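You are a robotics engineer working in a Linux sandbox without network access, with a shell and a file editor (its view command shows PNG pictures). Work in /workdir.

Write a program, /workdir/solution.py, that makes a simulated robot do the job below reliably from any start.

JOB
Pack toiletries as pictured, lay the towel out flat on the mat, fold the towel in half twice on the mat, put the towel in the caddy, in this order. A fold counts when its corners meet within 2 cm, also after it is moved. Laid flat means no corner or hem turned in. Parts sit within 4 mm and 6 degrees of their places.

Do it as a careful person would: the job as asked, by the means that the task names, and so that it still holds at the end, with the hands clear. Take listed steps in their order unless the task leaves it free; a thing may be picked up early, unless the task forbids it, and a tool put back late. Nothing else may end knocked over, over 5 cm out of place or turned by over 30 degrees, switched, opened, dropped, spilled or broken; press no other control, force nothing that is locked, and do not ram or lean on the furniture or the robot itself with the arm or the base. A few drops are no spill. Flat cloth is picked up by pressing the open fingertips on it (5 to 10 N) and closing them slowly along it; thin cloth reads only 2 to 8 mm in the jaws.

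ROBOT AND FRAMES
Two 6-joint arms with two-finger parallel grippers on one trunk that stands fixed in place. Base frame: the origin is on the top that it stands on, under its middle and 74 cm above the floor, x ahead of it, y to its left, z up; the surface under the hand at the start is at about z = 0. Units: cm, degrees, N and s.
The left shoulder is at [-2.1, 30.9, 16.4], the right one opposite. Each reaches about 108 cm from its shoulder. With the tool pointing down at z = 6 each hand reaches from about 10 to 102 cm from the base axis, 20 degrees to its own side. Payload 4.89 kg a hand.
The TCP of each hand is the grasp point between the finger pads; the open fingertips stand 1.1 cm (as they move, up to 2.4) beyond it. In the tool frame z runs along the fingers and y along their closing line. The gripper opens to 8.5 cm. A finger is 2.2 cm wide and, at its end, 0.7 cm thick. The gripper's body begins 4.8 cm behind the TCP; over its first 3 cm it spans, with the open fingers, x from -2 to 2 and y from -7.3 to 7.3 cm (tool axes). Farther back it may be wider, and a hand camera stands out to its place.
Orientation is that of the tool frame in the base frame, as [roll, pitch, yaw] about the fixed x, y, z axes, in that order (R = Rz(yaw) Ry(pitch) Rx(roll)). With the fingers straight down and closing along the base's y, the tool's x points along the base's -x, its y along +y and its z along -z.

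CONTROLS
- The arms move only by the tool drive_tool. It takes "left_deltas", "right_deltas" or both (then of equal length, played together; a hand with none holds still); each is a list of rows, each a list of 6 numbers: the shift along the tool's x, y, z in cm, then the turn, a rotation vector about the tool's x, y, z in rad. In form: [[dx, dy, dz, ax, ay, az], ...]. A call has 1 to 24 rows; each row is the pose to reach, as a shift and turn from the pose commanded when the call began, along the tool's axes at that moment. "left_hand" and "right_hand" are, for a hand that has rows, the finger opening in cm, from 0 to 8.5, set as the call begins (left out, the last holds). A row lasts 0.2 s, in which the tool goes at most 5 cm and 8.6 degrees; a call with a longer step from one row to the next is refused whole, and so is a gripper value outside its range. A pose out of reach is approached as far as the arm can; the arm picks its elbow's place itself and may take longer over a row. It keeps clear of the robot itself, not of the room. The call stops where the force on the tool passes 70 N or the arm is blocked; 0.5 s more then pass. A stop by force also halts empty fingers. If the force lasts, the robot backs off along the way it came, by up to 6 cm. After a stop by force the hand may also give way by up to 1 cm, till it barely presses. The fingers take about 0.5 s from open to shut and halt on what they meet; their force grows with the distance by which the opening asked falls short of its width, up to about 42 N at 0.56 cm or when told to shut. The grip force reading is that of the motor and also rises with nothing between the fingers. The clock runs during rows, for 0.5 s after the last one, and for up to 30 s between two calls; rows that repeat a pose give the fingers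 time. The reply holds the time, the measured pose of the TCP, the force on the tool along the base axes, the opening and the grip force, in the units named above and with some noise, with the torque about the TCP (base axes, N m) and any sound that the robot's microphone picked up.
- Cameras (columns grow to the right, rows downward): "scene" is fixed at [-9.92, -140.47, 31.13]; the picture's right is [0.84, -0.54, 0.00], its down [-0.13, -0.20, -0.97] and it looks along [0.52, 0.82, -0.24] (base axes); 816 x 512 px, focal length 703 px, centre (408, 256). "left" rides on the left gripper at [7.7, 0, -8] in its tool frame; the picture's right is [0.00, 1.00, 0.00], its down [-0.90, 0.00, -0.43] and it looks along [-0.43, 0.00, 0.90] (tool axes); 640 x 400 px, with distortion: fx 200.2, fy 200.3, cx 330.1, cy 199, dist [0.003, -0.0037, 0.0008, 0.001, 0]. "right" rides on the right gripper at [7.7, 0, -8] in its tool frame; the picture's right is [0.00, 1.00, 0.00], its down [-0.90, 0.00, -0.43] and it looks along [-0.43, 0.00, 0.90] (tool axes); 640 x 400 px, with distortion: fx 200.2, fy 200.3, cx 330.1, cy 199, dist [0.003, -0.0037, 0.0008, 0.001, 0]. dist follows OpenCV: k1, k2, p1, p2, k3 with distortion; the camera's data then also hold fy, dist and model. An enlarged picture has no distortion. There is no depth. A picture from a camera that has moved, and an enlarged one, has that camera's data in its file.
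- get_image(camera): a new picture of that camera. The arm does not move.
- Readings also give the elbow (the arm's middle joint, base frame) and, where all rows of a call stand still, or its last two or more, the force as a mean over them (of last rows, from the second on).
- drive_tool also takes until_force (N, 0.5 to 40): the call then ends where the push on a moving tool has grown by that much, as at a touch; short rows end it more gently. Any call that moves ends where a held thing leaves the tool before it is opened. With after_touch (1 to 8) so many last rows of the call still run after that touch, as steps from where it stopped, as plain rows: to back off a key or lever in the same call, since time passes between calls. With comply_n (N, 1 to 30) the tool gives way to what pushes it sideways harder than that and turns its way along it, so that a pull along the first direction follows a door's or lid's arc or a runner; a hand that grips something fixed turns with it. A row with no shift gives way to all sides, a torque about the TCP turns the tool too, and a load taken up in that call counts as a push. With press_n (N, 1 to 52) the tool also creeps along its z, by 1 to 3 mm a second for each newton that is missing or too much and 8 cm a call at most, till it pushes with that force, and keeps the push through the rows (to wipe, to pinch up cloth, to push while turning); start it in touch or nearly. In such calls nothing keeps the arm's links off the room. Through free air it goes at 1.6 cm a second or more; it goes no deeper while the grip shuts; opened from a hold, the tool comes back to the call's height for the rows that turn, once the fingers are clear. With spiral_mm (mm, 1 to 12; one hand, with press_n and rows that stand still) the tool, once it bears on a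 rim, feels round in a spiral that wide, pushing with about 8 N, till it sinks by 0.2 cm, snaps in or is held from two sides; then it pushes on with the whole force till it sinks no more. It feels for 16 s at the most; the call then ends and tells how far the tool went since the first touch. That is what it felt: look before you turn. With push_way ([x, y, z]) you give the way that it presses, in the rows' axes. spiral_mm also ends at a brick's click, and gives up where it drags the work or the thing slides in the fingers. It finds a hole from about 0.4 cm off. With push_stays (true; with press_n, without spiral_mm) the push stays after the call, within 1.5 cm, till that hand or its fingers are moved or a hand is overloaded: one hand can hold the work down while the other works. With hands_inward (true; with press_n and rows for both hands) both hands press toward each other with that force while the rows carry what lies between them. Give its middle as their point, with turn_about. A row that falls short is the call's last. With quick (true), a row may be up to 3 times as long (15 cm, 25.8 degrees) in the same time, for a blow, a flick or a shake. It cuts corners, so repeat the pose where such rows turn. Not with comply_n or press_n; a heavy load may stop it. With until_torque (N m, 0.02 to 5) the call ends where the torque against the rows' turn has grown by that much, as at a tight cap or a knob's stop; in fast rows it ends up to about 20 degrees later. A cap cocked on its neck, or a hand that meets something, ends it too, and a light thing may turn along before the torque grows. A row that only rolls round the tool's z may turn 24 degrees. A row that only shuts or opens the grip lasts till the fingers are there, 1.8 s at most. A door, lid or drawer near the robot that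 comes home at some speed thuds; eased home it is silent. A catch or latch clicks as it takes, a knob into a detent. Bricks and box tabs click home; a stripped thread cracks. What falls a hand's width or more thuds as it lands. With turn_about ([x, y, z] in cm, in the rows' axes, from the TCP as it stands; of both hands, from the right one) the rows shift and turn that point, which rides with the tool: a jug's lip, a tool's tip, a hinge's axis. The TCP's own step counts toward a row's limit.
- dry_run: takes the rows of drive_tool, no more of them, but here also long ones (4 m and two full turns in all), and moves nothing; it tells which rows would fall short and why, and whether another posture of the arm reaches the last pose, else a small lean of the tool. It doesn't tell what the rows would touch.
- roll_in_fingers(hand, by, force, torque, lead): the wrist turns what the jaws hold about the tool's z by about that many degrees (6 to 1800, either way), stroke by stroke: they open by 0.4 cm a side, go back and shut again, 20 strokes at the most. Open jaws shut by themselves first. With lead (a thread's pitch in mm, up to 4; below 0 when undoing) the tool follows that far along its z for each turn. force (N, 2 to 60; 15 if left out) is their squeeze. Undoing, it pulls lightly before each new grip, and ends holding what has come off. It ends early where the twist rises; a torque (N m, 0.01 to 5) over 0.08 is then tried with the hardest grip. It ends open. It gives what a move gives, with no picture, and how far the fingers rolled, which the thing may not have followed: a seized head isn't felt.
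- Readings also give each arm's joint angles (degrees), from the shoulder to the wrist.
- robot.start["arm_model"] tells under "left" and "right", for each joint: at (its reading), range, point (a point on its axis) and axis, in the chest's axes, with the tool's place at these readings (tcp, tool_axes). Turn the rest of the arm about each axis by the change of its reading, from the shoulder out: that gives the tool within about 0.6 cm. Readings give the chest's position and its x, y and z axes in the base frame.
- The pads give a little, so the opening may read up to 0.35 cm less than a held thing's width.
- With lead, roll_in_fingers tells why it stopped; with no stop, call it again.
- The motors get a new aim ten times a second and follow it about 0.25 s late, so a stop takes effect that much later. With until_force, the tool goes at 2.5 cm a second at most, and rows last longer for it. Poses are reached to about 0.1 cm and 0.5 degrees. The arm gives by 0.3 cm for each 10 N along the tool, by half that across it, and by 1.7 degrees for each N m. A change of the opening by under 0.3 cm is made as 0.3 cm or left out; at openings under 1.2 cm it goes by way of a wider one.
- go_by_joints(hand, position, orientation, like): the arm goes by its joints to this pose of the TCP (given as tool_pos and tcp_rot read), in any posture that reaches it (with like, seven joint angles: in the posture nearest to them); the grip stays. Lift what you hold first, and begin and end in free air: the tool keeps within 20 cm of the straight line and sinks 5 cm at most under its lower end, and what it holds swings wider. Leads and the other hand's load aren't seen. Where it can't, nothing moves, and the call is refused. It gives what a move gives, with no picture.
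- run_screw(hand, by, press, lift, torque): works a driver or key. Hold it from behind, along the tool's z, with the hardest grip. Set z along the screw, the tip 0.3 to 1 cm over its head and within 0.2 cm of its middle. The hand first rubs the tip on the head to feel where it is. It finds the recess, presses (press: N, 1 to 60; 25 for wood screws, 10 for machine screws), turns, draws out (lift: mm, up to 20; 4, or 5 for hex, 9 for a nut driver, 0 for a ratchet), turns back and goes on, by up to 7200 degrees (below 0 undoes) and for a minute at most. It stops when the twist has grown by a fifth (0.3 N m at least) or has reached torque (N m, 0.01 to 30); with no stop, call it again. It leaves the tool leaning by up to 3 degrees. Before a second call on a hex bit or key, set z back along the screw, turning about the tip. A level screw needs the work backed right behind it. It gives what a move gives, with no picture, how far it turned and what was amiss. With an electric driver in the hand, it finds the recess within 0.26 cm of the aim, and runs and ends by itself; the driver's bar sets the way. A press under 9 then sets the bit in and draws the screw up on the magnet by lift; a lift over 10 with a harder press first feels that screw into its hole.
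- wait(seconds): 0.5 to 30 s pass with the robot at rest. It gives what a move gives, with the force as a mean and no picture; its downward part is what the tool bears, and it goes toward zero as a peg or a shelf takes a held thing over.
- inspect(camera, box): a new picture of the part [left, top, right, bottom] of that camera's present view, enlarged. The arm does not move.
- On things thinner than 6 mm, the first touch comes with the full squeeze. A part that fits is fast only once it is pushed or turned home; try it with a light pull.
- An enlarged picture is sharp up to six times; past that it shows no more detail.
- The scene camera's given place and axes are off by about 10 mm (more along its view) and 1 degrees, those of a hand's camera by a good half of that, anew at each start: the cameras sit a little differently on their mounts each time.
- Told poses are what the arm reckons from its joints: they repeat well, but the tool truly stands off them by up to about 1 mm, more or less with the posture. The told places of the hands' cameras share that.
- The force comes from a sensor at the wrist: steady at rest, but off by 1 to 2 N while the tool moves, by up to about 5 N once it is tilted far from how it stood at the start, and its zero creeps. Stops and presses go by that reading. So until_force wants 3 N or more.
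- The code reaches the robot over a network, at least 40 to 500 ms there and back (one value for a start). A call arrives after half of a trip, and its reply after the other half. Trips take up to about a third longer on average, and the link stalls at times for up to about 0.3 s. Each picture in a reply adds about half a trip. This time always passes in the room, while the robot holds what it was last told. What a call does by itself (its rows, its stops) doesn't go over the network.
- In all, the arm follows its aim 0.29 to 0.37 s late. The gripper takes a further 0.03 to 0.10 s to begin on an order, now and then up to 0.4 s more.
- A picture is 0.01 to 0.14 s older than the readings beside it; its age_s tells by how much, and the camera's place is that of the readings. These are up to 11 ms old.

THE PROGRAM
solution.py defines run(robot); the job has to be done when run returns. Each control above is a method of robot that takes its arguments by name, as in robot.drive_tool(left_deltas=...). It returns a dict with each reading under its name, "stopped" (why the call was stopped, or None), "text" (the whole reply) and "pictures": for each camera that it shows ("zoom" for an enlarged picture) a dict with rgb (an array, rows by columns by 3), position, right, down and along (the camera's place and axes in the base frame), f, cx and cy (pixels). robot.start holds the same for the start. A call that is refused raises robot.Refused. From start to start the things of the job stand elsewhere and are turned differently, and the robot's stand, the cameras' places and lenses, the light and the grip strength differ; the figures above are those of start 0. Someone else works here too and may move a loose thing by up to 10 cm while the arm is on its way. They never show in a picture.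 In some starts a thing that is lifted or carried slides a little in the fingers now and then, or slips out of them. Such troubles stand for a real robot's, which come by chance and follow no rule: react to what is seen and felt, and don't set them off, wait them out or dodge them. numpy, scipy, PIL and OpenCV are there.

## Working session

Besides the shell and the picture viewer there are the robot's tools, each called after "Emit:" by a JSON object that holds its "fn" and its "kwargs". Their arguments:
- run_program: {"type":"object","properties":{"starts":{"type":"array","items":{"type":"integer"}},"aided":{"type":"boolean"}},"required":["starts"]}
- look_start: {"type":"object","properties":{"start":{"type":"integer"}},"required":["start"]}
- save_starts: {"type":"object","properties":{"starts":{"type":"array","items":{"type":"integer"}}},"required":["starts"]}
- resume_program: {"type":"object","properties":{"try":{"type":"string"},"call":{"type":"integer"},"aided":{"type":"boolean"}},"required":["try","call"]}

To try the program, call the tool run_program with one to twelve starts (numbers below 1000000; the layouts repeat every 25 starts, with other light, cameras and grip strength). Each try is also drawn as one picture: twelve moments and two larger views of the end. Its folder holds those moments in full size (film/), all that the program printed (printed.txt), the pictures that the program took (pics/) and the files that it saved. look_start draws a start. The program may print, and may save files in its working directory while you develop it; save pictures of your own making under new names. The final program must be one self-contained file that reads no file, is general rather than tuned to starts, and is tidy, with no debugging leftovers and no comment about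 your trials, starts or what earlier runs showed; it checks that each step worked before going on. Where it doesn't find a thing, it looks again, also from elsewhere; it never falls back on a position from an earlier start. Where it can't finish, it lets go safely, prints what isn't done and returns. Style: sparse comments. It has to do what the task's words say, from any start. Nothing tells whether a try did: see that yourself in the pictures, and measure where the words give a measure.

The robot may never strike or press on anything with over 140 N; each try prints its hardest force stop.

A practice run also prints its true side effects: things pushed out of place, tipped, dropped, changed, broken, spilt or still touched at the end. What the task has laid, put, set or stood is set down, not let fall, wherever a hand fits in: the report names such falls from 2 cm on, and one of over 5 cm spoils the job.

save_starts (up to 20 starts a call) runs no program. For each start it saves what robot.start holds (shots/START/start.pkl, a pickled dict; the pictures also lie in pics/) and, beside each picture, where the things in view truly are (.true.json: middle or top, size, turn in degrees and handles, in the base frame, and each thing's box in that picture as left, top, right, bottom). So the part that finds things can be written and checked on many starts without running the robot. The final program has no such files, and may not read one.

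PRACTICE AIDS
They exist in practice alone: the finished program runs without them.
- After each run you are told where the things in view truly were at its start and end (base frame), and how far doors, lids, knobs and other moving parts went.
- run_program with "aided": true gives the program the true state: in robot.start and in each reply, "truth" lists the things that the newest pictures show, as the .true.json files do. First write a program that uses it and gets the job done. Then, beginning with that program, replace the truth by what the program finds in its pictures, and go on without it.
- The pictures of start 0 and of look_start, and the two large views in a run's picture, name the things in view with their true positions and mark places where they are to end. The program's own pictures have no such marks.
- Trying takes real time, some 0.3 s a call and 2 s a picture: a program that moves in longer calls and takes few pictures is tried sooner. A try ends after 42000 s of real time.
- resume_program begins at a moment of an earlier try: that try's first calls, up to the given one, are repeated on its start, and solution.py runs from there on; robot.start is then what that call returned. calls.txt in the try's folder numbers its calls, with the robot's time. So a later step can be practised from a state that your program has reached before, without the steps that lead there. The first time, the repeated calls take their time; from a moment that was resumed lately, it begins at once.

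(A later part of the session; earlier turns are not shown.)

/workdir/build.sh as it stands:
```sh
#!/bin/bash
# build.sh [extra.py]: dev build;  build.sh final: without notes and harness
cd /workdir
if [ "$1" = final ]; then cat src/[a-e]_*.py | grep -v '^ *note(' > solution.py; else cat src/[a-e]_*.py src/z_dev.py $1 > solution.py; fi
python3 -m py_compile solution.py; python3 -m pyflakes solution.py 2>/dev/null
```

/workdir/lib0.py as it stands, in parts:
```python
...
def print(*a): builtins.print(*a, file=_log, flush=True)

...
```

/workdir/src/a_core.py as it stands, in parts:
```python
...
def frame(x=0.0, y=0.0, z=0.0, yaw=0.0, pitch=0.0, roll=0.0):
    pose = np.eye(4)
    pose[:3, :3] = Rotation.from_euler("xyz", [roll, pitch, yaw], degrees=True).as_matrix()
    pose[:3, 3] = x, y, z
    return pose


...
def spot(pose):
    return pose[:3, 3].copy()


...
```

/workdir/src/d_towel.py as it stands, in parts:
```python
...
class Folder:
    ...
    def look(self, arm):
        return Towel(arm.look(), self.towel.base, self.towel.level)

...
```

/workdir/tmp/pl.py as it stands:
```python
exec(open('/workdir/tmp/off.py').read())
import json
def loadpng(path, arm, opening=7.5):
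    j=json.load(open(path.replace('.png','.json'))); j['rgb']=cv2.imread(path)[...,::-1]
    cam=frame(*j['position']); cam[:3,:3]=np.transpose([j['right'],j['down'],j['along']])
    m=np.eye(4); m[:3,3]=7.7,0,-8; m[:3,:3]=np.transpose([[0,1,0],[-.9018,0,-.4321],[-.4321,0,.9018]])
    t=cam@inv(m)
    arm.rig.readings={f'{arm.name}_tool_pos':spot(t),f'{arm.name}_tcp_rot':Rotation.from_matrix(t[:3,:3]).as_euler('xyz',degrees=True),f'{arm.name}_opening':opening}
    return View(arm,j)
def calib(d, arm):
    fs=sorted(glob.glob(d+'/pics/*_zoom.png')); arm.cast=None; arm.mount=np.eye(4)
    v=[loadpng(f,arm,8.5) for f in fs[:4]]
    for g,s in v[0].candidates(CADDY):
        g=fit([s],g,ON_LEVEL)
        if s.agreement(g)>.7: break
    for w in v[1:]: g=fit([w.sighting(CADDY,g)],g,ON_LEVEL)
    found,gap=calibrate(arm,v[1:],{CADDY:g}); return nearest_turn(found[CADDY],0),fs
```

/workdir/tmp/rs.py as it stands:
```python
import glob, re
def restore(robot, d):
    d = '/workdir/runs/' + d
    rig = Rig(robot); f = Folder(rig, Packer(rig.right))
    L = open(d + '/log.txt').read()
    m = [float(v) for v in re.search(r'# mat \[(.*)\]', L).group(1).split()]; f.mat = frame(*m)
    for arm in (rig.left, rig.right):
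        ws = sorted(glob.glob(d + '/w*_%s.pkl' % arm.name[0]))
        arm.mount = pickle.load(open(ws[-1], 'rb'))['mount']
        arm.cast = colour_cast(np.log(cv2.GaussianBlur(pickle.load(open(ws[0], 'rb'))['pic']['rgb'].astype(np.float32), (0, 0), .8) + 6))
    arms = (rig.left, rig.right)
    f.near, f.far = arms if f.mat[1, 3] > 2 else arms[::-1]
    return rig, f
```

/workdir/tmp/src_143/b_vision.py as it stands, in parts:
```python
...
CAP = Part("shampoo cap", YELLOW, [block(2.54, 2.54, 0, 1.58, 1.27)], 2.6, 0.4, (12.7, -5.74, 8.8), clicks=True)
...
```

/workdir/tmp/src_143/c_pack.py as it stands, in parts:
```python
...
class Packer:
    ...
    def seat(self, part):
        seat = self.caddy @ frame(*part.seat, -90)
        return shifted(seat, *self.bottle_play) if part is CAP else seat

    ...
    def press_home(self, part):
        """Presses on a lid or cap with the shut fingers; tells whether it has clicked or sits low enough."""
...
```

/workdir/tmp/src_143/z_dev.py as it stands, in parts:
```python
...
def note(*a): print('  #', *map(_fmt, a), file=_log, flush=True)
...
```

Emit:
{"fn": "run_program", "kwargs": {"starts": [700,701,702,703,704,706,707,710,713,719,723,724], "aided": true}}

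```text
start 700: the program ran to its end; ended at 491 s after 223 calls; force stops 0; side effects: none; picture: runs/154_start700/film.png
truly, at the start (base frame, cm): caddy middle [29.4, -91.4, 1.6], turned -90.0 degrees; soap dish middle [29.2, -68.5, 1.3], turned -92.0 degrees; pink soap middle [37.7, -68.8, 1.6], turned -87.0 degrees; travel shampoo middle [43.5, -77.0, 5.1], turned -2.0 degrees; soap dish lid middle [46.0, -69.0, 1.5], turned -92.0 degrees; shampoo cap middle [32.5, -76.7, 1.3], turned 88.0 degrees; towel middle [33.1, -20.3, 0.4], its own corners [[21.3, 3.8, 0.3], [17.3, -40.1, 0.5], [44.6, -43.6, 0.4], [48.3, -0.3, 0.3]], 100% lying open; mat top [38.5, -33.0, 0.2], turned -90.0 degrees; caddy top [24.7, -91.4, 0.4], turned -90.0 degrees; mosquito trap middle [47.0, 4.5, 6.8], turned -90.0 degrees; emergency lantern middle [47.3, 16.4, 7.5], turned -90.0 degrees; green lead middle [32.0, 13.8, 0.2]; wifi router middle [48.1, 27.8, 7.3], turned -90.0 degrees; yellow lead middle [22.5, 10.3, 0.2]; white toiletry tray middle [37.7, -71.3, 0.6], turned -92.0 degrees; green small plug middle [34.2, 28.5, 0.5], turned 0.0 degrees
truly, at the end (base frame, cm): caddy middle [29.4, -91.5, 1.6], turned -90.0 degrees; soap dish middle [42.2, -87.7, 1.3], turned -91.0 degrees; travel shampoo middle [42.1, -97.4, 5.1], turned -91.0 degrees; soap dish lid middle [42.2, -87.7, 2.6], turned -91.0 degrees; shampoo cap middle [42.1, -97.4, 9.5], turned 88.0 degrees; towel middle [24.6, -91.3, 1.6], its own corners [[15.0, -84.1, 2.4], [15.0, -84.5, 0.7], [14.2, -84.2, 1.3], [14.4, -84.6, 1.9]], 27% lying open; mat top [38.5, -33.0, 0.2], turned -90.0 degrees; caddy top [24.7, -91.4, 0.4], turned -90.0 degrees; charging chart middle [63.9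, 39.0, 18.7], turned -90.0 degrees; battery pack middle [47.1, 61.2, 6.9], turned -90.0 degrees; wifi router middle [48.1, 27.8, 7.3], turned -90.0 degrees; caddy leaflet middle [64.6, -82.0, 13.3], turned -90.0 degrees; green small plug middle [34.2, 28.5, 0.5], turned 0.0 degrees; green wide plug middle [29.8, 28.7, 0.5], turned 0.0 degrees; yellow small plug middle [24.7, 24.2, 0.6], turned 0.0 degrees; emergency lantern middle [47.3, 16.4, 7.5], turned -90.0 degrees

start 701: the program ran to its end; ended at 460 s after 214 calls; force stops 0; side effects: none; picture: runs/154_start701/film.png
truly, at the start (base frame, cm): caddy middle [33.5, -93.0, 1.6], turned -91.0 degrees; soap dish middle [27.1, -69.8, 1.3], turned -86.0 degrees; pink soap middle [35.5, -69.3, 1.6], turned -81.0 degrees; travel shampoo middle [42.0, -77.0, 5.1], turned 4.0 degrees; soap dish lid middle [43.8, -68.8, 1.5], turned -86.0 degrees; shampoo cap middle [31.0, -77.7, 1.3], turned 94.0 degrees; towel middle [33.3, -21.4, 0.4], its own corners [[19.5, 1.7, 0.7], [19.1, -42.4, 0.4], [46.7, -43.8, 0.4], [46.9, -0.2, 0.3]], 100% lying open; mat top [38.5, -33.0, 0.2], turned -90.0 degrees; caddy top [28.8, -92.9, 0.4], turned -91.0 degrees; mosquito trap middle [47.0, 4.5, 6.8], turned -90.0 degrees; emergency lantern middle [47.3, 16.4, 7.5], turned -90.0 degrees; green lead middle [32.0, 13.8, 0.2]; wifi router middle [48.1, 27.8, 7.3], turned -90.0 degrees; white toiletry tray middle [35.7, -71.8, 0.6], turned -86.0 degrees
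truly, at the end (base frame, cm): caddy middle [33.6, -93.1, 1.6], turned -91.0 degrees; soap dish middle [46.5, -89.6, 1.3], turned -91.0 degrees; travel shampoo middle [46.2, -99.1, 5.1], turned -91.0 degrees; soap dish lid middle [46.5, -89.6, 2.6], turned -91.0 degrees; shampoo cap middle [46.2, -99.1, 9.5], turned 93.0 degrees; towel middle [28.6, -93.3, 1.7], its own corners [[19.3, -85.8, 2.5], [19.4, -86.1, 0.7], [19.1, -85.8, 1.3], [18.6, -86.0, 1.8]], 27% lying open; mat top [38.5, -33.0, 0.2], turned -90.0 degrees; caddy top [28.9, -93.0, 0.4], turned -91.0 degrees; charging chart middle [63.9, 39.0, 18.7], turned -90.0 degrees; battery pack middle [47.1, 61.2, 6.9], turned -90.0 degrees; caddy leaflet middle [63.8, -81.8, 13.3], turned -92.0 degrees; wifi router middle [48.1, 27.8, 7.3], turned -90.0 degrees; green small plug middle [34.2, 28.5, 0.5], turned 0.0 degrees; green wide plug middle [29.8, 28.7, 0.5], turned 0.0 degrees; yellow small plug middle [24.7, 24.2, 0.6], turned 0.0 degrees; emergency lantern middle [47.3, 16.4, 7.5], turned -90.0 degrees

start 702: the program ran to its end; ended at 535 s after 224 calls; force stops 0; side effects: none; picture: runs/154_start702/film.png
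truly, at the start (base frame, cm): caddy middle [32.4, -62.6, 1.6], turned -88.0 degrees; soap dish middle [29.8, -39.4, 1.3], turned -90.0 degrees; pink soap middle [38.3, -39.4, 1.6], turned -85.0 degrees; travel shampoo middle [44.3, -47.5, 5.1], turned 0.0 degrees; soap dish lid middle [46.6, -39.4, 1.5], turned -90.0 degrees; shampoo cap middle [33.3, -47.5, 1.3], turned 90.0 degrees; towel middle [38.0, 10.5, 0.4], its own corners [[29.3, 35.7, 0.7], [20.0, -7.4, 0.4], [46.8, -14.0, 0.4], [54.9, 29.1, 1.0]], 100% lying open; mat top [38.5, -3.0, 0.2], turned -90.0 degrees; caddy top [27.7, -62.7, 0.4], turned -88.0 degrees
truly, at the end (base frame, cm): caddy middle [32.5, -62.6, 1.6], turned -88.0 degrees; soap dish middle [45.0, -58.3, 1.3], turned -88.0 degrees; pink soap middle [45.0, -58.4, 2.0], turned -88.0 degrees; travel shampoo middle [45.5, -67.9, 5.1], turned -88.0 degrees; soap dish lid middle [45.0, -58.3, 2.6], turned -88.0 degrees; shampoo cap middle [45.5, -67.9, 9.5], turned 93.0 degrees; towel middle [27.5, -63.3, 1.6], its own corners [[18.3, -55.9, 2.4], [18.3, -56.0, 0.7], [18.1, -55.8, 1.3], [17.2, -56.5, 1.8]], 26% lying open; mat top [38.5, -3.0, 0.2], turned -90.0 degrees; caddy top [27.8, -62.7, 0.4], turned -88.0 degrees; emergency lantern middle [47.3, 46.4, 7.5], turned -90.0 degrees; mosquito trap middle [46.3, 34.9, 6.8], turned -84.0 degrees; wifi router middle [48.1, 57.8, 7.3], turned -90.0 degrees; green lead middle [32.0, 43.8, 0.2]; caddy leaflet middle [64.6, -52.0, 13.3], turned -90.0 degrees; green small plug middle [34.2, 58.5, 0.5], turned 0.0 degrees; light switch rocker middle [73.5, -85.0, 45.3], turned to 7.0 degrees (shut -7.0, open 7.0)
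truly, parts that move: light switch rocker turns from -7 (shut) to 7 (open) degrees: 7 at the start, 7 to 7 on the way, 7 at the end

start 703: the program ran to its end; ended at 448 s after 222 calls; force stops 0; side effects: none; picture: runs/154_start703/film.png
truly, at the start (base frame, cm): caddy middle [36.1, -41.2, 1.6], turned -90.0 degrees; soap dish middle [32.0, -18.7, 1.3], turned -90.0 degrees; pink soap middle [40.5, -18.7, 1.6], turned -85.0 degrees; travel shampoo middle [46.5, -26.8, 5.1], turned 0.0 degrees; soap dish lid middle [48.8, -18.7, 1.5], turned -90.0 degrees; shampoo cap middle [35.5, -26.8, 1.3], turned 90.0 degrees; towel middle [37.9, 29.8, 0.4], its own corners [[21.7, 51.1, 1.0], [26.3, 7.3, 0.4], [53.8, 9.3, 0.4], [48.1, 50.4, 0.3]], 100% lying open; mat top [38.5, 17.0, 0.2], turned -90.0 degrees; caddy top [31.4, -41.2, 0.4], turned -90.0 degrees; caddy leaflet middle [64.6, -32.0, 13.3], turned -90.0 degrees; white toiletry tray middle [40.5, -21.2, 0.6], turned -90.0 degrees
truly, at the end (base frame, cm): caddy middle [36.2, -41.2, 1.6], turned -90.0 degrees; soap dish middle [49.0, -37.3, 1.3], turned -90.0 degrees; pink soap middle [48.9, -37.4, 2.0], turned -90.0 degrees; travel shampoo middle [49.0, -46.9, 5.1], turned -90.0 degrees; soap dish lid middle [49.0, -37.3, 2.6], turned -90.0 degrees; shampoo cap middle [49.0, -46.9, 9.5], turned 90.0 degrees; towel middle [31.7, -41.3, 1.6], its own corners [[21.6, -34.8, 2.3], [21.9, -34.9, 0.7], [21.7, -34.6, 1.3], [21.0, -35.0, 1.7]], 27% lying open; mat top [38.5, 17.0, 0.2], turned -90.0 degrees; caddy top [31.5, -41.3, 0.4], turned -90.0 degrees; emergency lantern middle [47.3, 66.4, 7.5], turned -90.0 degrees; mosquito trap middle [46.6, 55.2, 6.8], turned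 -94.0 degrees; caddy leaflet middle [64.6, -32.0, 13.3], turned -90.0 degrees; wifi router middle [48.1, 77.8, 7.3], turned -90.0 degrees; green lead middle [32.0, 63.8, 0.2]; green small plug middle [34.2, 78.5, 0.5], turned 0.0 degrees; green wide plug middle [29.8, 78.7, 0.5], turned 0.0 degrees

start 704: the program ran to its end; ended at 460 s after 213 calls; force stops 0; side effects: none; picture: runs/154_start704/film.png
truly, at the start (base frame, cm): caddy middle [35.2, -51.2, 1.6], turned -92.0 degrees; soap dish middle [31.5, -28.5, 1.3], turned -90.0 degrees; pink soap middle [40.0, -28.5, 1.6], turned -85.0 degrees; travel shampoo middle [46.0, -36.6, 5.1], turned 0.0 degrees; soap dish lid middle [48.3, -28.5, 1.5], turned -90.0 degrees; shampoo cap middle [35.0, -36.6, 1.3], turned 90.0 degrees; towel middle [33.2, 20.2, 0.4], its own corners [[20.5, 43.8, 0.5], [18.2, -0.3, 0.4], [45.7, -2.5, 0.4], [47.0, 40.6, 0.1]], 100% lying open; mat top [38.5, 7.0, 0.2], turned -90.0 degrees; caddy top [30.6, -51.0, 0.4], turned -92.0 degrees; caddy leaflet middle [64.6, -42.0, 13.3], turned -90.0 degrees; white toiletry tray middle [40.0, -31.0, 0.6], turned -90.0 degrees
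truly, at the end (base frame, cm): caddy middle [35.3, -51.3, 1.6], turned -92.0 degrees; soap dish middle [48.1, -47.9, 1.3], turned -92.0 degrees; pink soap middle [48.1, -47.9, 2.0], turned -92.0 degrees; travel shampoo middle [47.8, -57.5, 5.1], turned -92.0 degrees; soap dish lid middle [48.1, -47.9, 2.6], turned -92.0 degrees; shampoo cap middle [47.8, -57.5, 9.5], turned 88.0 degrees; towel middle [30.8, -51.4, 1.6], its own corners [[21.2, -44.3, 2.4], [22.0, -44.3, 0.7], [21.2, -44.3, 1.2], [20.2, -44.4, 1.7]], 27% lying open; mat top [38.5, 7.0, 0.2], turned -90.0 degrees; caddy top [30.6, -51.1, 0.4], turned -92.0 degrees; mosquito trap middle [46.9, 44.5, 6.8], turned -91.0 degrees; caddy leaflet middle [64.6, -42.0, 13.3], turned -90.0 degrees; green lead middle [32.0, 53.8, 0.2]; yellow lead middle [22.5, 50.3, 0.2]; charging chart middle [63.9, 79.0, 18.7], turned -90.0 degrees; white toiletry tray middle [40.0, -31.0, 0.6], turned -90.0 degrees

start 706: the program ran to its end; ended at 466 s after 215 calls; force stops 0; side effects: none; picture: runs/154_start706/film.png
truly, at the start (base frame, cm): caddy middle [34.5, -92.2, 1.6], turned -89.0 degrees; soap dish middle [30.7, -69.4, 1.3], turned -89.0 degrees; pink soap middle [39.2, -69.3, 1.6], turned -84.0 degrees; travel shampoo middle [45.3, -77.4, 5.1], turned 1.0 degrees; soap dish lid middle [47.5, -69.3, 1.5], turned -89.0 degrees; shampoo cap middle [34.3, -77.5, 1.3], turned 91.0 degrees; towel middle [34.6, -21.3, 0.4], its own corners [[21.6, 2.2, 1.0], [19.6, -41.8, 0.4], [47.1, -44.2, 0.4], [49.1, -0.2, 0.3]], 100% lying open; mat top [38.5, -33.0, 0.2], turned -90.0 degrees; caddy top [29.8, -92.3, 0.4], turned -89.0 degrees; mosquito trap middle [47.0, 4.5, 6.8],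 turned -90.0 degrees; emergency lantern middle [47.3, 16.4, 7.5], turned -90.0 degrees; green lead middle [32.0, 13.8, 0.2]; yellow lead middle [22.5, 10.3, 0.2]; white toiletry tray middle [39.2, -71.8, 0.6], turned -89.0 degrees; wifi router middle [48.1, 27.8, 7.3], turned -90.0 degrees; yellow small plug middle [24.7, 24.2, 0.6], turned 0.0 degrees
truly, at the end (base frame, cm): caddy middle [34.5, -92.3, 1.6], turned -89.0 degrees; soap dish middle [47.2, -88.3, 1.3], turned -89.0 degrees; pink soap middle [47.2, -88.4, 2.0], turned -90.0 degrees; travel shampoo middle [47.3, -97.9, 5.1], turned -90.0 degrees; soap dish lid middle [47.2, -88.3, 2.6], turned -89.0 degrees; shampoo cap middle [47.3, -97.9, 9.5], turned 98.0 degrees; towel middle [29.5, -93.1, 1.7], its own corners [[19.6, -86.2, 2.5], [19.8, -86.6, 0.7], [19.5, -86.3, 1.3], [19.3, -86.3, 1.9]], 27% lying open; mat top [38.5, -33.0, 0.2], turned -90.0 degrees; caddy top [29.8, -92.3, 0.4], turned -89.0 degrees; charging chart middle [63.9, 39.0, 18.7], turned -90.0 degrees; battery pack middle [47.1, 61.2, 6.9], turned -90.0 degrees; caddy leaflet middle [64.6, -82.0, 13.3], turned -90.0 degrees; wifi router middle [48.1, 27.8, 7.3], turned -90.0 degrees; green small plug middle [34.2, 28.5, 0.5], turned 0.0 degrees; green wide plug middle [29.8, 28.7, 0.5], turned 0.0 degrees; yellow small plug middle [24.7, 24.2, 0.6], turned 0.0 degrees

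start 707: the program ran to its end; ended at 437 s after 210 calls; force stops 0; side effects: none; picture: runs/154_start707/film.png
truly, at the start (base frame, cm): caddy middle [36.3, -43.6, 1.6], turned -89.0 degrees; soap dish middle [28.3, -19.3, 1.3], turned -95.0 degrees; pink soap middle [36.8, -20.0, 1.6], turned -90.0 degrees; travel shampoo middle [42.1, -28.5, 5.1], turned -5.0 degrees; soap dish lid middle [45.0, -20.6, 1.5], turned -95.0 degrees; shampoo cap middle [31.1, -27.6, 1.3], turned 85.0 degrees; towel middle [36.8, 28.9, 0.4], its own corners [[23.5, 52.1, 1.0], [22.3, 8.1, 0.4], [49.8, 6.3, 0.4], [50.6, 49.8, 0.5]], 100% lying open; mat top [38.5, 17.0, 0.2], turned -90.0 degrees; caddy top [31.6, -43.6, 0.4], turned -89.0 degrees; caddy leaflet middle [64.6, -32.0, 13.3], turned -90.0 degrees; white toiletry tray middle [36.6, -22.5, 0.6], turned -95.0 degrees; light switch rocker middle [73.5, -65.0, 45.3], turned to 7.0 degrees (shut -7.0, open 7.0)
truly, at the end (base frame, cm): caddy middle [36.3, -43.6, 1.6], turned -89.0 degrees; soap dish middle [49.0, -39.6, 1.3], turned -89.0 degrees; pink soap middle [49.0, -39.6, 2.0], turned -89.0 degrees; travel shampoo middle [49.1, -49.0, 5.1], turned -89.0 degrees; soap dish lid middle [49.0, -39.6, 2.6], turned -89.0 degrees; shampoo cap middle [49.2, -49.1, 9.7], turned 85.0 degrees; towel middle [31.8, -44.3, 1.6], its own corners [[21.7, -37.8, 2.4], [22.0, -38.0, 0.7], [21.5, -37.6, 1.3], [21.1, -38.2, 1.8]], 27% lying open; mat top [38.5, 17.0, 0.2], turned -90.0 degrees; caddy top [31.6, -43.6, 0.4], turned -89.0 degrees; emergency lantern middle [47.3, 66.4, 7.5], turned -90.0 degrees; light switch rocker middle [73.5, -65.0, 45.3], turned to 7.0 degrees (shut -7.0, open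 7.0); mosquito trap middle [47.0, 54.5, 6.8], turned -90.0 degrees; wifi router middle [48.1, 77.8, 7.3], turned -90.0 degrees; green lead middle [32.0, 63.8, 0.2]; caddy leaflet middle [64.6, -32.0, 13.3], turned -90.0 degrees; yellow wide plug middle [20.3, 74.1, 0.5], turned 0.0 degrees
truly, parts that move: light switch rocker turns from -7 (shut) to 7 (open) degrees: 7 at the start, 7 to 7 on the way, 7 at the end

start 710: the program ran to its end; ended at 473 s after 224 calls; force stops 0; side effects: none; picture: runs/154_start710/film.png
truly, at the start (base frame, cm): caddy middle [33.9, -93.4, 1.6], turned -89.0 degrees; soap dish middle [32.1, -69.2, 1.3], turned -90.0 degrees; pink soap middle [40.6, -69.3, 1.6], turned -85.0 degrees; travel shampoo middle [46.6, -77.4, 5.1], turned 0.0 degrees; soap dish lid middle [48.9, -69.3, 1.5], turned -90.0 degrees; shampoo cap middle [35.6, -77.4, 1.3], turned 90.0 degrees; towel middle [31.8, -20.9, 0.4], its own corners [[19.0, 2.7, 0.6], [16.7, -41.3, 0.4], [44.2, -43.8, 0.4], [46.3, -0.2, 0.3]], 100% lying open; mat top [38.5, -33.0, 0.2], turned -90.0 degrees; caddy top [29.2, -93.5, 0.4], turned -89.0 degrees; mosquito trap middle [47.0, 4.5, 6.8], turned -90.0 degrees; emergency lantern middle [47.3, 16.4, 7.5], turned -90.0 degrees; green lead middle [32.0, 13.8, 0.2]; white toiletry tray middle [40.6, -71.8, 0.6], turned -90.0 degrees; wifi router middle [48.1, 27.8, 7.3], turned -90.0 degrees; yellow lead middle [22.5, 10.3, 0.2]; green small plug middle [34.2, 28.5, 0.5], turned 0.0 degrees
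truly, at the end (base frame, cm): caddy middle [34.0, -93.5, 1.6], turned -90.0 degrees; soap dish middle [46.6, -89.6, 1.3], turned -90.0 degrees; travel shampoo middle [46.7, -99.2, 5.1], turned -90.0 degrees; soap dish lid middle [46.6, -89.6, 2.6], turned -90.0 degrees; shampoo cap middle [46.7, -99.2, 9.5], turned 90.0 degrees; towel middle [28.9, -94.1, 1.7], its own corners [[19.3, -87.1, 2.6], [19.6, -87.3, 0.7], [19.1, -87.0, 1.4], [18.0, -87.7, 1.9]], 27% lying open; mat top [38.5, -33.0, 0.2], turned -90.0 degrees; caddy top [29.3, -93.6, 0.4], turned -90.0 degrees; charging chart middle [63.9, 39.0, 18.7], turned -90.0 degrees; battery pack middle [47.1, 61.2, 6.9], turned -90.0 degrees; caddy leaflet middle [64.6, -82.0, 13.3], turned -90.0 degrees; wifi router middle [48.1, 27.8, 7.3], turned -90.0 degrees; green small plug middle [34.2, 28.5, 0.5], turned 0.0 degrees; green wide plug middle [29.8, 28.7, 0.5], turned 0.0 degrees; yellow small plug middle [24.7, 24.2, 0.6], turned 0.0 degrees; emergency lantern middle [47.3, 16.4, 7.5], turned -90.0 degrees

start 713: the program ran to its end; ended at 485 s after 215 calls; force stops 0; side effects: none; picture: runs/154_start713/film.png
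truly, at the start (base frame, cm): caddy middle [34.4, -92.1, 1.6], turned -85.0 degrees; soap dish middle [31.5, -68.5, 1.3], turned -90.0 degrees; pink soap middle [40.0, -68.5, 1.6], turned -85.0 degrees; travel shampoo middle [46.0, -76.6, 5.1], turned 0.0 degrees; soap dish lid middle [48.3, -68.5, 1.5], turned -90.0 degrees; shampoo cap middle [35.0, -76.6, 1.3], turned 90.0 degrees; towel middle [31.7, -20.2, 0.4], its own corners [[19.1, 2.9, 0.6], [17.1, -41.0, 0.4], [44.6, -42.6, 0.4], [45.1, 0.7, 0.1]], 100% lying open; mat top [38.5, -33.0, 0.2], turned -90.0 degrees; caddy top [29.7, -92.5, 0.4], turned -85.0 degrees; mosquito trap middle [47.0, 4.6, 6.9], turned -89.0 degrees; emergency lantern middle [47.3, 16.4, 7.5], turned -90.0 degrees; green lead middle [32.0, 13.8, 0.2]; yellow lead middle [22.5, 10.3, 0.2]; white toiletry tray middle [40.0, -71.0, 0.6], turned -90.0 degrees; wifi router middle [48.1, 27.8, 7.3], turned -90.0 degrees
truly, at the end (base frame, cm): caddy middle [34.5, -92.3, 1.6], turned -86.0 degrees; soap dish middle [46.9, -87.5, 1.3], turned -86.0 degrees; pink soap middle [46.9, -87.5, 2.0], turned -86.0 degrees; travel shampoo middle [47.7, -97.0, 5.1], turned -86.0 degrees; soap dish lid middle [46.9, -87.5, 2.6], turned -86.0 degrees; shampoo cap middle [47.7, -97.0, 9.5], turned 94.0 degrees; towel middle [29.6, -93.5, 1.6], its own corners [[19.4, -87.4, 2.4], [19.6, -87.1, 0.7], [19.4, -87.2, 1.3], [18.4, -88.4, 1.7]], 26% lying open; mat top [38.5, -33.0, 0.2], turned -90.0 degrees; caddy top [29.8, -92.6, 0.4], turned -86.0 degrees; caddy leaflet middle [64.6, -82.0, 13.3], turned -90.0 degrees; charging chart middle [63.9, 39.0, 18.7], turned -90.0 degrees; wifi router middle [48.1, 27.8, 7.3], turned -90.0 degrees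; green small plug middle [34.2, 28.5, 0.5], turned 0.0 degrees; green wide plug middle [29.8, 28.7, 0.5], turned 0.0 degrees; yellow small plug middle [24.7, 24.2, 0.6], turned 0.0 degrees; emergency lantern middle [47.3, 16.4, 7.5], turned -90.0 degrees

start 719: the program ran to its end; ended at 538 s after 226 calls; force stops 0; side effects: none; picture: runs/154_start719/film.png
truly, at the start (base frame, cm): caddy middle [36.5, -37.1, 1.6], turned -92.0 degrees; soap dish middle [22.2, -14.2, 1.3], turned -87.0 degrees; pink soap middle [30.7, -13.8, 1.6], turned -82.0 degrees; travel shampoo middle [37.1, -21.6, 5.1], turned 3.0 degrees; soap dish lid middle [39.0, -13.4, 1.5], turned -87.0 degrees; shampoo cap middle [26.1, -22.1, 1.3], turned 93.0 degrees; towel middle [37.0, 34.7, 0.5], its own corners [[17.9, 53.5, 0.3], [27.9, 11.3, 0.4], [54.9, 16.2, 0.4], [44.6, 54.8, 2.0]], 100% lying open; mat top [38.5, 22.0, 0.2], turned -90.0 degrees; caddy top [31.8, -36.9, 0.4], turned -92.0 degrees; caddy leaflet middle [64.6, -27.0, 13.3], turned -90.0 degrees; white toiletry tray middle [30.8, -16.3, 0.6], turned -87.0 degrees
truly, at the end (base frame, cm): caddy middle [36.5, -37.2, 1.6], turned -93.0 degrees; soap dish middle [49.4, -33.9, 1.3], turned -93.0 degrees; travel shampoo middle [49.0, -43.5, 5.1], turned -93.0 degrees; soap dish lid middle [49.4, -33.9, 2.6], turned -93.0 degrees; shampoo cap middle [49.0, -43.5, 9.5], turned 91.0 degrees; towel middle [31.8, -37.6, 1.6], its own corners [[22.6, -30.1, 2.5], [22.7, -30.2, 0.7], [22.2, -29.8, 1.3], [21.6, -30.1, 1.8]], 28% lying open; mat top [38.5, 22.0, 0.2], turned -90.0 degrees; caddy top [31.8, -37.0, 0.4], turned -93.0 degrees; emergency lantern middle [47.3, 71.4, 7.5], turned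 -90.0 degrees; mosquito trap middle [47.0, 59.5, 6.8], turned -90.0 degrees; wifi router middle [48.1, 82.8, 7.3], turned -90.0 degrees; green lead middle [32.0, 68.8, 0.2]; caddy leaflet middle [64.6, -27.0, 13.3], turned -90.0 degrees; charging chart middle [63.9, 94.0, 18.7], turned -90.0 degrees

start 723: the program ran to its end; ended at 446 s after 217 calls; force stops 0; side effects: none; picture: runs/154_start723/film.png
truly, at the start (base frame, cm): caddy middle [36.0, -43.1, 1.6], turned -91.0 degrees; soap dish middle [31.5, -18.5, 1.3], turned -90.0 degrees; pink soap middle [40.0, -18.5, 1.6], turned -85.0 degrees; travel shampoo middle [46.0, -26.6, 5.1], turned 0.0 degrees; soap dish lid middle [48.3, -18.5, 1.5], turned -90.0 degrees; shampoo cap middle [35.0, -26.6, 1.3], turned 90.0 degrees; towel middle [33.5, 29.6, 0.4], its own corners [[16.9, 50.6, 0.4], [22.3, 6.8, 0.4], [49.8, 9.3, 0.4], [43.9, 52.7, 0.1]], 100% lying open; mat top [38.5, 17.0, 0.2], turned -90.0 degrees; caddy top [31.3, -43.0, 0.4], turned -91.0 degrees; caddy leaflet middle [64.6, -32.0, 13.3], turned -90.0 degrees; white toiletry tray middle [40.0, -21.0, 0.6], turned -90.0 degrees; mosquito trap middle [47.0, 54.8, 6.9], turned -90.0 degrees
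truly, at the end (base frame, cm): caddy middle [36.0, -43.1, 1.6], turned -91.0 degrees; soap dish middle [48.8, -39.5, 1.3], turned -91.0 degrees; pink soap middle [48.7, -39.5, 2.0], turned -91.0 degrees; travel shampoo middle [48.6, -49.1, 5.1], turned -91.0 degrees; soap dish lid middle [48.8, -39.5, 2.6], turned -91.0 degrees; shampoo cap middle [48.6, -49.1, 9.5], turned 89.0 degrees; towel middle [31.5, -43.1, 1.6], its own corners [[21.5, -36.4, 2.4], [22.0, -36.4, 0.7], [21.5, -36.3, 1.3], [20.8, -36.7, 1.7]], 27% lying open; mat top [38.5, 17.0, 0.2], turned -90.0 degrees; caddy top [31.3, -43.0, 0.4], turned -91.0 degrees; emergency lantern middle [47.3, 66.4, 7.5], turned -90.0 degrees; wifi router middle [48.1, 77.8, 7.3], turned -90.0 degrees; mosquito trap middle [46.7, 53.8, 6.8], turned -85.0 degrees; green lead middle [32.0, 63.8, 0.2]; caddy leaflet middle [64.6, -32.0, 13.3], turned -90.0 degrees; green small plug middle [34.2, 78.5, 0.5], turned 0.0 degrees; charging chart middle [63.8, 89.0, 18.7], turned -90.0 degrees

start 724: the program ran to its end; ended at 559 s after 225 calls; force stops 0; side effects: none; picture: runs/154_start724/film.png
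truly, at the start (base frame, cm): caddy middle [34.4, -61.9, 1.6], turned -93.0 degrees; soap dish middle [29.7, -38.5, 1.3], turned -90.0 degrees; pink soap middle [38.2, -38.5, 1.6], turned -85.0 degrees; travel shampoo middle [44.3, -46.5, 5.1], turned 0.0 degrees; soap dish lid middle [46.5, -38.4, 1.5], turned -90.0 degrees; shampoo cap middle [33.3, -46.6, 1.3], turned 90.0 degrees; towel middle [37.8, 11.1, 0.5], its own corners [[23.9, 33.9, 0.9], [24.3, -10.3, 0.4], [51.9, -10.5, 0.4], [49.6, 30.0, 0.4]], 100% lying open; mat top [38.5, -3.0, 0.2], turned -90.0 degrees; caddy top [29.7, -61.7, 0.4], turned -93.0 degrees; white toiletry tray middle [38.2, -41.0, 0.6], turned -90.0 degrees; caddy leaflet middle [64.6, -52.0, 13.3], turned -90.0 degrees; mosquito trap middle [46.6, 35.1, 6.9], turned -93.0 degrees
truly, at the end (base frame, cm): caddy middle [34.3, -62.1, 1.6], turned -94.0 degrees; soap dish middle [47.2, -59.1, 1.3], turned -94.0 degrees; pink soap middle [47.2, -59.0, 2.0], turned -93.0 degrees; travel shampoo middle [46.6, -68.6, 5.1], turned -94.0 degrees; soap dish lid middle [47.2, -59.1, 2.6], turned -94.0 degrees; shampoo cap middle [46.6, -68.6, 9.5], turned 87.0 degrees; towel middle [29.5, -62.8, 1.6], its own corners [[20.3, -54.8, 2.3], [20.3, -55.5, 0.7], [19.7, -55.1, 1.3], [19.8, -55.5, 1.8]], 27% lying open; mat top [38.5, -3.0, 0.2], turned -90.0 degrees; caddy top [29.6, -61.8, 0.4], turned -94.0 degrees; emergency lantern middle [47.3, 46.4, 7.5], turned -90.0 degrees; wifi router middle [48.1, 57.8, 7.3], turned -90.0 degrees; mosquito trap middle [46.8, 34.4, 6.8], turned -88.0 degrees; green lead middle [32.0, 43.8, 0.2]; caddy leaflet middle [64.6, -52.0, 13.3], turned -90.0 degrees; green small plug middle [34.2, 58.5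, 0.5], turned 0.0 degrees; yellow small plug middle [24.7, 54.2, 0.6], turned 0.0 degrees
```

```bash
cd /workdir && python3 s2.py 154; python3 tmp/cg.py 154; python3 tmp/sw.py 154
```

```text
700: SB@90:pick f f p0.39 p0.59 @163 once (-0.4 -1.2)(-0.4 -0.7) p0.76 @182 twice (-0.4 0.4)(-0.5 -0.7)(-0.1 -0.5) =1.1 t3.4 @216 END (-0.4 0.0)(-0.3 -0.8)(0.1 -0.6) =0.9 t4.0 c1(-14.3 6.9)
701: f f p0.44 p0.44 @161 once (-0.7 -1.3)(-0.3 -0.6) p1.28 @180 twice (0.0 0.1)(-0.3 -0.5)(0.0 -0.9) =1.0 t3.2 @207 END (-0.3 -0.1)(-0.3 -0.3)(-0.1 -0.8) =0.8 t4.2 c1(-14.2 7.0)
702: SB@22:pack f f p0.4 p0.4 @171 once (-0.3 -1.4)(-0.2 -0.6) p1.08 @190 twice (0.1 0.3)(-0.2 -0.7)(0.7 -1.2) =1.6 t3.7 @217 END (-0.1 0.0)(-0.2 -0.2)(0.5 -1.1) =1.3 t3.9 c1(-14.2 6.6)
703: f f p0.43 p0.65 @162 once (-0.1 -1.1)(-0.4 -0.4) p0.92 @181 twice (0.1 0.3)(-0.4 -0.4)(-0.1 -0.9) =1.2 t3.4 @215 END (-0.1 -0.3)(-0.3 -0.2)(0.1 -0.9) =0.9 t4.1 c1(-14.3 6.3)
704: f f p0.44 p0.63 @157 once (-0.8 -1.4)(-0.1 -1.0) p1.11 @178 twice (0.2 -0.2)(-0.1 -0.9)(0.1 -1.6) =1.6 t3.3 @206 END (-0.0 -0.8)(-0.0 -0.8)(0.1 -1.8) =1.8 t3.8 c1(-13.3 7.0)
706: f f p0.44 p0.53 @161 once (-1.3 -1.6)(-0.2 -0.7) p1.33 @180 twice (0.0 0.2)(-0.2 -0.6)(-0.3 -0.8) =1.0 t3.1 @208 END (-0.4 -0.2)(-0.3 -0.3)(-0.3 -0.5) =0.6 t4.1 c1(-14.7 5.7)
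707: f f p0.43 p0.47 @154 once (-0.7 -1.2)(-0.4 -0.6) p1.15 @175 twice (-0.1 0.2)(-0.4 -0.6)(0.0 -0.9) =1.1 t3.3 @203 END (-0.2 -0.3)(-0.4 -0.5)(0.2 -0.9) =0.9 t3.8 c1(-14.3 5.6)
710: STOP@81 SB@81:carry f f p0.41 p0.44 @171 once (-0.8 -1.5)(-0.3 -0.7) p1.0 @190 twice (0.1 0.1)(-0.3 -0.6)(0.3 -1.4) =1.5 t3.3 @217 END (-0.2 -0.3)(-0.3 -0.5)(0.4 -1.6) =1.6 t4.5 c1(-14.4 6.2)
713: f f p0.62 p0.39 @161 once (0.0 -1.0)(0.1 -0.4) p0.86 @180 twice (0.4 0.4)(0.1 -0.4)(1.2 -1.0) =1.6 t3.5 @208 END (0.2 -0.2)(0.1 -0.2)(1.2 -1.2) =1.7 t4.1 c1(-14.8 5.2)
719: f f p0.48 p0.64 @164 once (-0.4 -1.2)(-0.2 -0.7) p0.87 @185 twice (0.0 0.3)(-0.3 -0.6)(0.0 -1.1) =1.4 t3.1 @219 END (-0.1 -0.1)(-0.4 -0.5)(-0.1 -1.1) =1.1 t3.7 c1(-13.8 7.0)
723: f f p0.44 p0.71 @163 once (-0.6 -1.2)(-0.1 -0.7) p1.28 @182 twice (0.2 -0.1)(-0.1 -0.7)(0.3 -1.2) =1.2 t3.1 @210 END (-0.1 -0.5)(-0.2 -0.5)(0.2 -1.2) =1.2 t3.9 c1(-13.9 6.7)
724: SB@22:pack f f p0.59 p0.48 @171 once (-0.4 -0.9)(-0.5 -0.4) p1.23 @190 twice (-0.7 0.5)(-0.5 -0.4)(0.0 -0.5) =1.2 t3.6 @218 END (-0.7 0.0)(-0.4 -0.6)(-0.0 -0.5) =0.9 t4.0 c1(-14.0 6.6)
154_700 c0 (-0.4  0.4) c2 (-0.5 -0.7) c3 (-0.1 -0.5) up (13.4  0.4) lo (13.5 -1.3) 1.7 |
154_701 c0 ( 0.0  0.1) c2 (-0.3 -0.5) c3 (-0.0 -0.9) up (13.7  0.1) lo (13.6 -1.3) 1.4 |
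154_702 c0 ( 0.1  0.3) c2 (-0.2 -0.7) c3 ( 0.7 -1.2) up (13.6  0.7) lo (13.4 -1.2) 2.0 |
154_703 c0 ( 0.1  0.3) c2 (-0.4 -0.4) c3 (-0.1 -0.9) up (13.3  0.7) lo (13.5 -1.0) 1.7 |
154_704 c0 ( 0.2 -0.2) c2 (-0.1 -0.9) c3 ( 0.1 -1.6) up (13.7 -0.5) lo (13.5 -1.6) 1.1 |
154_706 c0 ( 0.0  0.2) c2 (-0.2 -0.6) c3 (-0.3 -0.8) up (13.4  0.2) lo (13.7 -1.5) 1.7 |
154_707 c0 (-0.1  0.2) c2 (-0.4 -0.6) c3 (-0.0 -0.9) up (13.7  0.1) lo (13.4 -1.6) 1.7 |
154_710 c0 ( 0.1  0.1) c2 (-0.3 -0.6) c3 ( 0.2 -1.4) up (13.7 -0.2) lo (13.4 -1.7) 1.5 |
154_713 c0 ( 0.4  0.4) c2 ( 0.1 -0.4) c3 ( 1.2 -1.0) up (13.9  0.6) lo (13.6 -1.0) 1.7 |
154_719 c0 ( 0.0  0.3) c2 (-0.3 -0.6) c3 (-0.1 -1.1) up (13.6 -0.2) lo (13.4 -1.7) 1.5 |
154_723 c0 ( 0.2 -0.1) c2 (-0.1 -0.7) c3 ( 0.3 -1.2) up (13.8 -0.1) lo (13.5 -1.4) 1.3 |
154_724 c0 (-0.7  0.5) c2 (-0.5 -0.4) c3 (-0.0 -0.5) up (13.2  0.5) lo (13.4 -1.4) 1.9 |
154_700 [h9.6 c21.4 f19.2 w2.35 m-1.0] [h10.6 c21.8 f20.3 w2.40 m0.1]
154_701 [h10.3 c22.7 f22.2 w2.55 m1.9] [h8.5 c21.8 f20.0 w2.40 m-0.2]
154_702 [h9.9 c22.0 f20.8 w2.35 m0.8] [h9.1 c21.6 f20.2 w2.35 m0.2]
154_703 [h9.7 c21.5 f19.3 w2.35 m-0.9] [h10.6 c21.9 f20.1 w2.45 m-0.3]
154_704 [h10.3 c22.6 f21.6 w2.40 m1.3] [h9.0 c22.1 f20.7 w2.40 m0.4] [h8.4 c22.0 f20.2 w2.50 m-0.2]
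154_706 [h10.5 c22.9 f22.2 w2.55 m1.9] [h8.6 c21.9 f20.1 w2.45 m-0.2]
154_707 [h10.2 c22.6 f21.8 w2.65 m1.5] [h8.7 c21.9 f20.0 w2.45 m-0.3] [h8.9 c22.0 f20.3 w2.50 m-0.1]
154_710 [h10.2 c22.0 f20.8 w2.20 m0.9] [h9.0 c21.5 f19.8 w2.30 m-0.1]
154_713 [h9.7 c21.4 f19.5 w2.35 m-0.5] [h10.2 c21.7 f20.3 w2.50 m0.1]
154_719 [h9.7 c21.9 f20.0 w2.40 m-0.3] [h10.1 c21.9 f20.5 w2.40 m0.3] [h9.7 c21.9 f20.3 w2.50 m-0.1]
154_723 [h10.2 c22.5 f21.5 w2.55 m1.2] [h9.0 c21.9 f20.2 w2.40 m-0.1]
154_724 [h9.9 c21.4 f19.4 w2.30 m-0.6] [h10.6 c21.6 f19.9 w2.30 m-0.1]
```

```bash
cd /workdir && grep -n "" runs/154_start707/log.txt | awk -F: '/upright shampoo cap/{f=1} f' | sed -n '1,/STAGE packed/p' | cut -c1-210 | tail -38; grep "= shampoo cap\|= travel" runs/154_start707/log.txt | tail -4
```

```text
174:  # upright shampoo cap [ 31.14 -27.58   0.45  88.65] 0.45
175:  # agree 0.86
176:  # hollow shampoo cap 0.20
177:97 pick r t=181.3 p=[31.15, -27.57, 14.49] r=[-179.9, 0.0, 90.0] F=[-0.4, 0.2, -0.4] o=4.25 g=0.0 {'right_hand': 4.2}  
178:98 pick r t=185.7 p=[31.17, -27.63, 5.85] r=[179.8, 0.3, 90.0] F=[-0.3, 0.3, 0.0] o=4.25 g=0.0 {'until_force': 8}  
179:w099_pick_r
180:  # close [ 31.14 -27.57   0.44  84.22] [[0.39 0.92] [0.42 0.86] [0.36 0.92]]
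181:100 grip r t=188.0 p=[31.17, -27.56, 3.11] r=[-179.9, 0.0, 90.0] F=[0.0, 0.5, 0.0] o=4.25 g=0.0 {'until_force': 6}  
182:101 grip r t=189.9 p=[31.18, -27.56, 3.11] r=[-179.9, 0.0, 90.0] F=[-0.1, 0.8, -0.2] o=2.59 g=18.8 {'right_hand': 1.9}  
183:      = shampoo cap [31.2, -27.6, 1.3] 85.0 0
184:102 carry r t=193.7 p=[38.95, -41.47, 7.28] r=[-179.9, -0.3, 90.6] F=[-0.9, 0.7, -0.3] o=2.59 g=18.6   
185:      = shampoo cap [38.9, -41.5, 5.5] 86.0 0
186:w103_place_r
187:  # slid [0. 0. 0.] [ 36.28 -43.51   0.     0.71]
188:104 place r t=197.2 p=[49.11, -49.0, 13.71] r=[179.8, -0.1, 91.0] F=[-0.6, 0.3, 0.0] o=2.59 g=19.2   
189:      = shampoo cap [49.1, -49.0, 11.9] 86.0 0
190:105 sink r t=200.1 p=[49.1, -48.99, 11.46] r=[-179.9, 0.3, 90.5] F=[-0.2, 0.0, 0.8] o=2.59 g=18.5 {'until_force': 5} STOP row 11 (right hand): touch 
191:      = shampoo cap [49.1, -49.0, 9.7] 86.0 0
192:106 sink r t=202.0 p=[49.16, -48.99, 11.4] r=[179.9, 0.4, 90.5] F=[-1.6, 0.4, 12.2] o=2.59 g=18.9 {'press_n': 12}  
193:      = soap dish [49.0, -39.6, 1.2] -89.0 0
194:      = travel shampoo [49.1, -49.0, 5.0] -89.0 0
195:      = shampoo cap [49.2, -49.1, 9.6] 85.0 0
196:  # press [ 0.05 -0.01 -0.07]
197:107 place r t=204.7 p=[49.15, -48.98, 11.44] r=[180.0, 0.5, 90.5] F=[-0.3, 0.6, -0.3] o=3.38 g=0.1 {'right_hand': 3.4}  ['heard: snap']
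198:      = soap dish [49.0, -39.6, 1.3] -89.0 0
199:      = travel shampoo [49.1, -49.0, 5.1] -89.0 0
200:      = shampoo cap [49.2, -49.1, 9.7] 85.0 0
201:108 rise r t=206.0 p=[49.1, -48.97, 14.63] r=[-179.7, 0.2, 90.5] F=[-0.2, 0.2, -0.3] o=3.38 g=0.1   
202:109 look_down_on r t=207.7 p=[49.1, -54.72, 14.51] r=[179.8, 0.2, 90.0] F=[-0.4, 0.8, 0.1] o=3.38 g=0.1   
203:w110_look_down_on_r
204:  # seated shampoo cap [0.06 0.01 0.  ] [0.  0.  0.2] 0.95 0.78 [ 36.29 -43.52   0.     0.74]
205:  # STAGE packed
      = travel shampoo [49.1, -49.0, 5.1] -89.0 0
      = shampoo cap [49.2, -49.1, 9.7] 85.0 0
      = shampoo cap [49.2, -49.0, 9.7] 85.0 0
      = shampoo cap [49.2, -49.1, 9.7] 85.0 0
```

```bash
cd /workdir && cat > tmp/cz.py <<'EOF'
import glob,re,collections
C=collections.Counter()
for d in sorted(glob.glob('runs/*_start*')):
    try: L=open(d+'/log.txt').read()
    except Exception: continue
    if 'STAGE packed' not in L or '= shampoo cap' not in L: continue
    L=L[:L.index('STAGE packed')]
    z=re.findall(r'= shampoo cap \[.*, (.*)\]',L)[-1]; zl=re.findall(r'= soap dish lid \[.*, (.*)\]',L)[-1:]
    s=[(m.group(1),m.group(2)) for m in re.finditer(r"\n\d+ (\w+) r .*?(\{.*\})?\s*\['heard: snap",L)]
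    s=[a+('' if not b else re.sub(r"[^0-9.]",'',b)) for a,b in s]
    C[(z,*zl,tuple(s))]+=1
    if z!='9.5': print(d,z,s)
for k,v in sorted(C.items()): print(v,k)
EOF
python3 tmp/cz.py | tail -40; grep -h -o "heard: [a-z ,]*" runs/1[0-9][0-9]_*/log.txt | sort | uniq -c
```

```text
runs/122_start303 1.3 ['press_home20']
runs/154_start707 9.7 ['press_home35', 'place3.4']
1 ('1.3', '2.6', ('press_home20',))
5 ('9.5', '1.5', ('press_home20',))
2 ('9.5', '1.5', ('press_home35',))
1 ('9.5', '2.6', ('place12', 'place12'))
2 ('9.5', '2.6', ('place12', 'press_home20'))
4 ('9.5', '2.6', ('place12', 'press_home35'))
4 ('9.5', '2.6', ('press_home20', 'place12'))
22 ('9.5', '2.6', ('press_home20', 'press_home20'))
44 ('9.5', '2.6', ('press_home20', 'press_home35'))
1 ('9.5', '2.6', ('press_home20', 'sink12'))
3 ('9.5', '2.6', ('press_home35', 'place12'))
25 ('9.5', '2.6', ('press_home35', 'press_home20'))
27 ('9.5', '2.6', ('press_home35', 'press_home35'))
1 ('9.5', '2.6', ('press_home35', 'sink12'))
2 ('9.5', '2.6', ('press_home52', 'press_home20'))
5 ('9.5', '2.6', ('sink12', 'press_home20'))
7 ('9.5', '2.6', ('sink12', 'press_home35'))
3 ('9.5', '2.7', ('place6.7', 'press_home35'))
1 ('9.7', '2.6', ('press_home35', 'place3.4'))
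    243 heard: snap
     16 heard: thud
      1 heard: thud, thud
```

```bash
cd /workdir && cat tmp/rs.py - > tmp/x22.py <<'EOF'
def dev_run(robot):
    rig, f = restore(robot, '154_start707'); p = f.packer
    p.caddy = frame(36.28, -43.51, 0, 0.71); p.bottle_play = np.array([49.15, -49.0, 8.8]) - spot(p.seat(CAP))
    note('home', p.press_home(CAP)); rig.right.look()
EOF
./build.sh tmp/x22.py
```

```text
(no output)
```

Emit:
{"fn": "resume_program", "kwargs": {"try": "154_start707", "call": 108, "aided": true}}

```text
start 707: the program ran to its end; ended at 219 s after 9 calls; force stops 0; side effects: none; picture: runs/155_start707/film.png
truly, at the start (base frame, cm): caddy middle [36.3, -43.6, 1.6], turned -89.0 degrees; soap dish middle [28.3, -19.3, 1.3], turned -95.0 degrees; pink soap middle [36.8, -20.0, 1.6], turned -90.0 degrees; travel shampoo middle [42.1, -28.5, 5.1], turned -5.0 degrees; soap dish lid middle [45.0, -20.6, 1.5], turned -95.0 degrees; shampoo cap middle [31.1, -27.6, 1.3], turned 85.0 degrees; towel middle [36.8, 28.9, 0.4], its own corners [[23.5, 52.1, 1.0], [22.3, 8.1, 0.4], [49.8, 6.3, 0.4], [50.6, 49.8, 0.5]], 100% lying open; mat top [38.5, 17.0, 0.2], turned -90.0 degrees; caddy top [31.6, -43.6, 0.4], turned -89.0 degrees; caddy leaflet middle [64.6, -32.0, 13.3], turned -90.0 degrees; white toiletry tray middle [36.6, -22.5, 0.6], turned -95.0 degrees; light switch rocker middle [73.5, -65.0, 45.3], turned to 7.0 degrees (shut -7.0, open 7.0)
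truly, at the end (base frame, cm): caddy middle [36.3, -43.6, 1.6], turned -89.0 degrees; pink soap middle [49.0, -39.6, 2.0], turned -89.0 degrees; travel shampoo middle [49.2, -49.1, 5.1], turned -89.0 degrees; soap dish lid middle [49.1, -39.6, 2.6], turned -89.0 degrees; shampoo cap middle [49.2, -49.1, 9.7], turned 85.0 degrees; towel middle [36.8, 28.9, 0.4], its own corners [[23.5, 52.1, 1.0], [22.3, 8.1, 0.4], [49.8, 6.3, 0.4], [50.6, 49.8, 0.5]], 100% lying open; mat top [38.5, 17.0, 0.2], turned -90.0 degrees; caddy top [31.6, -43.7, 0.4], turned -89.0 degrees; caddy leaflet middle [64.6, -32.0, 13.3], turned -90.0 degrees; white toiletry tray middle [36.6, -22.5, 0.6], turned -95.0 degrees; mosquito trap middle [47.0, 54.5, 6.8], turned -90.0 degrees; emergency lantern middle [47.3, 66.4, 7.5], turned -90.0 degrees; green lead middle [32.0, 63.8, 0.2]; light switch rocker middle [73.5, -65.0, 45.3], turned to 7.0 degrees (shut -7.0, open 7.0); wifi router middle [48.1, 77.8, 7.3], turned -90.0 degrees
truly, parts that move: light switch rocker turns from -7 (shut) to 7 (open) degrees: 7 at the start, 7 to 7 on the way, 7 at the end
```

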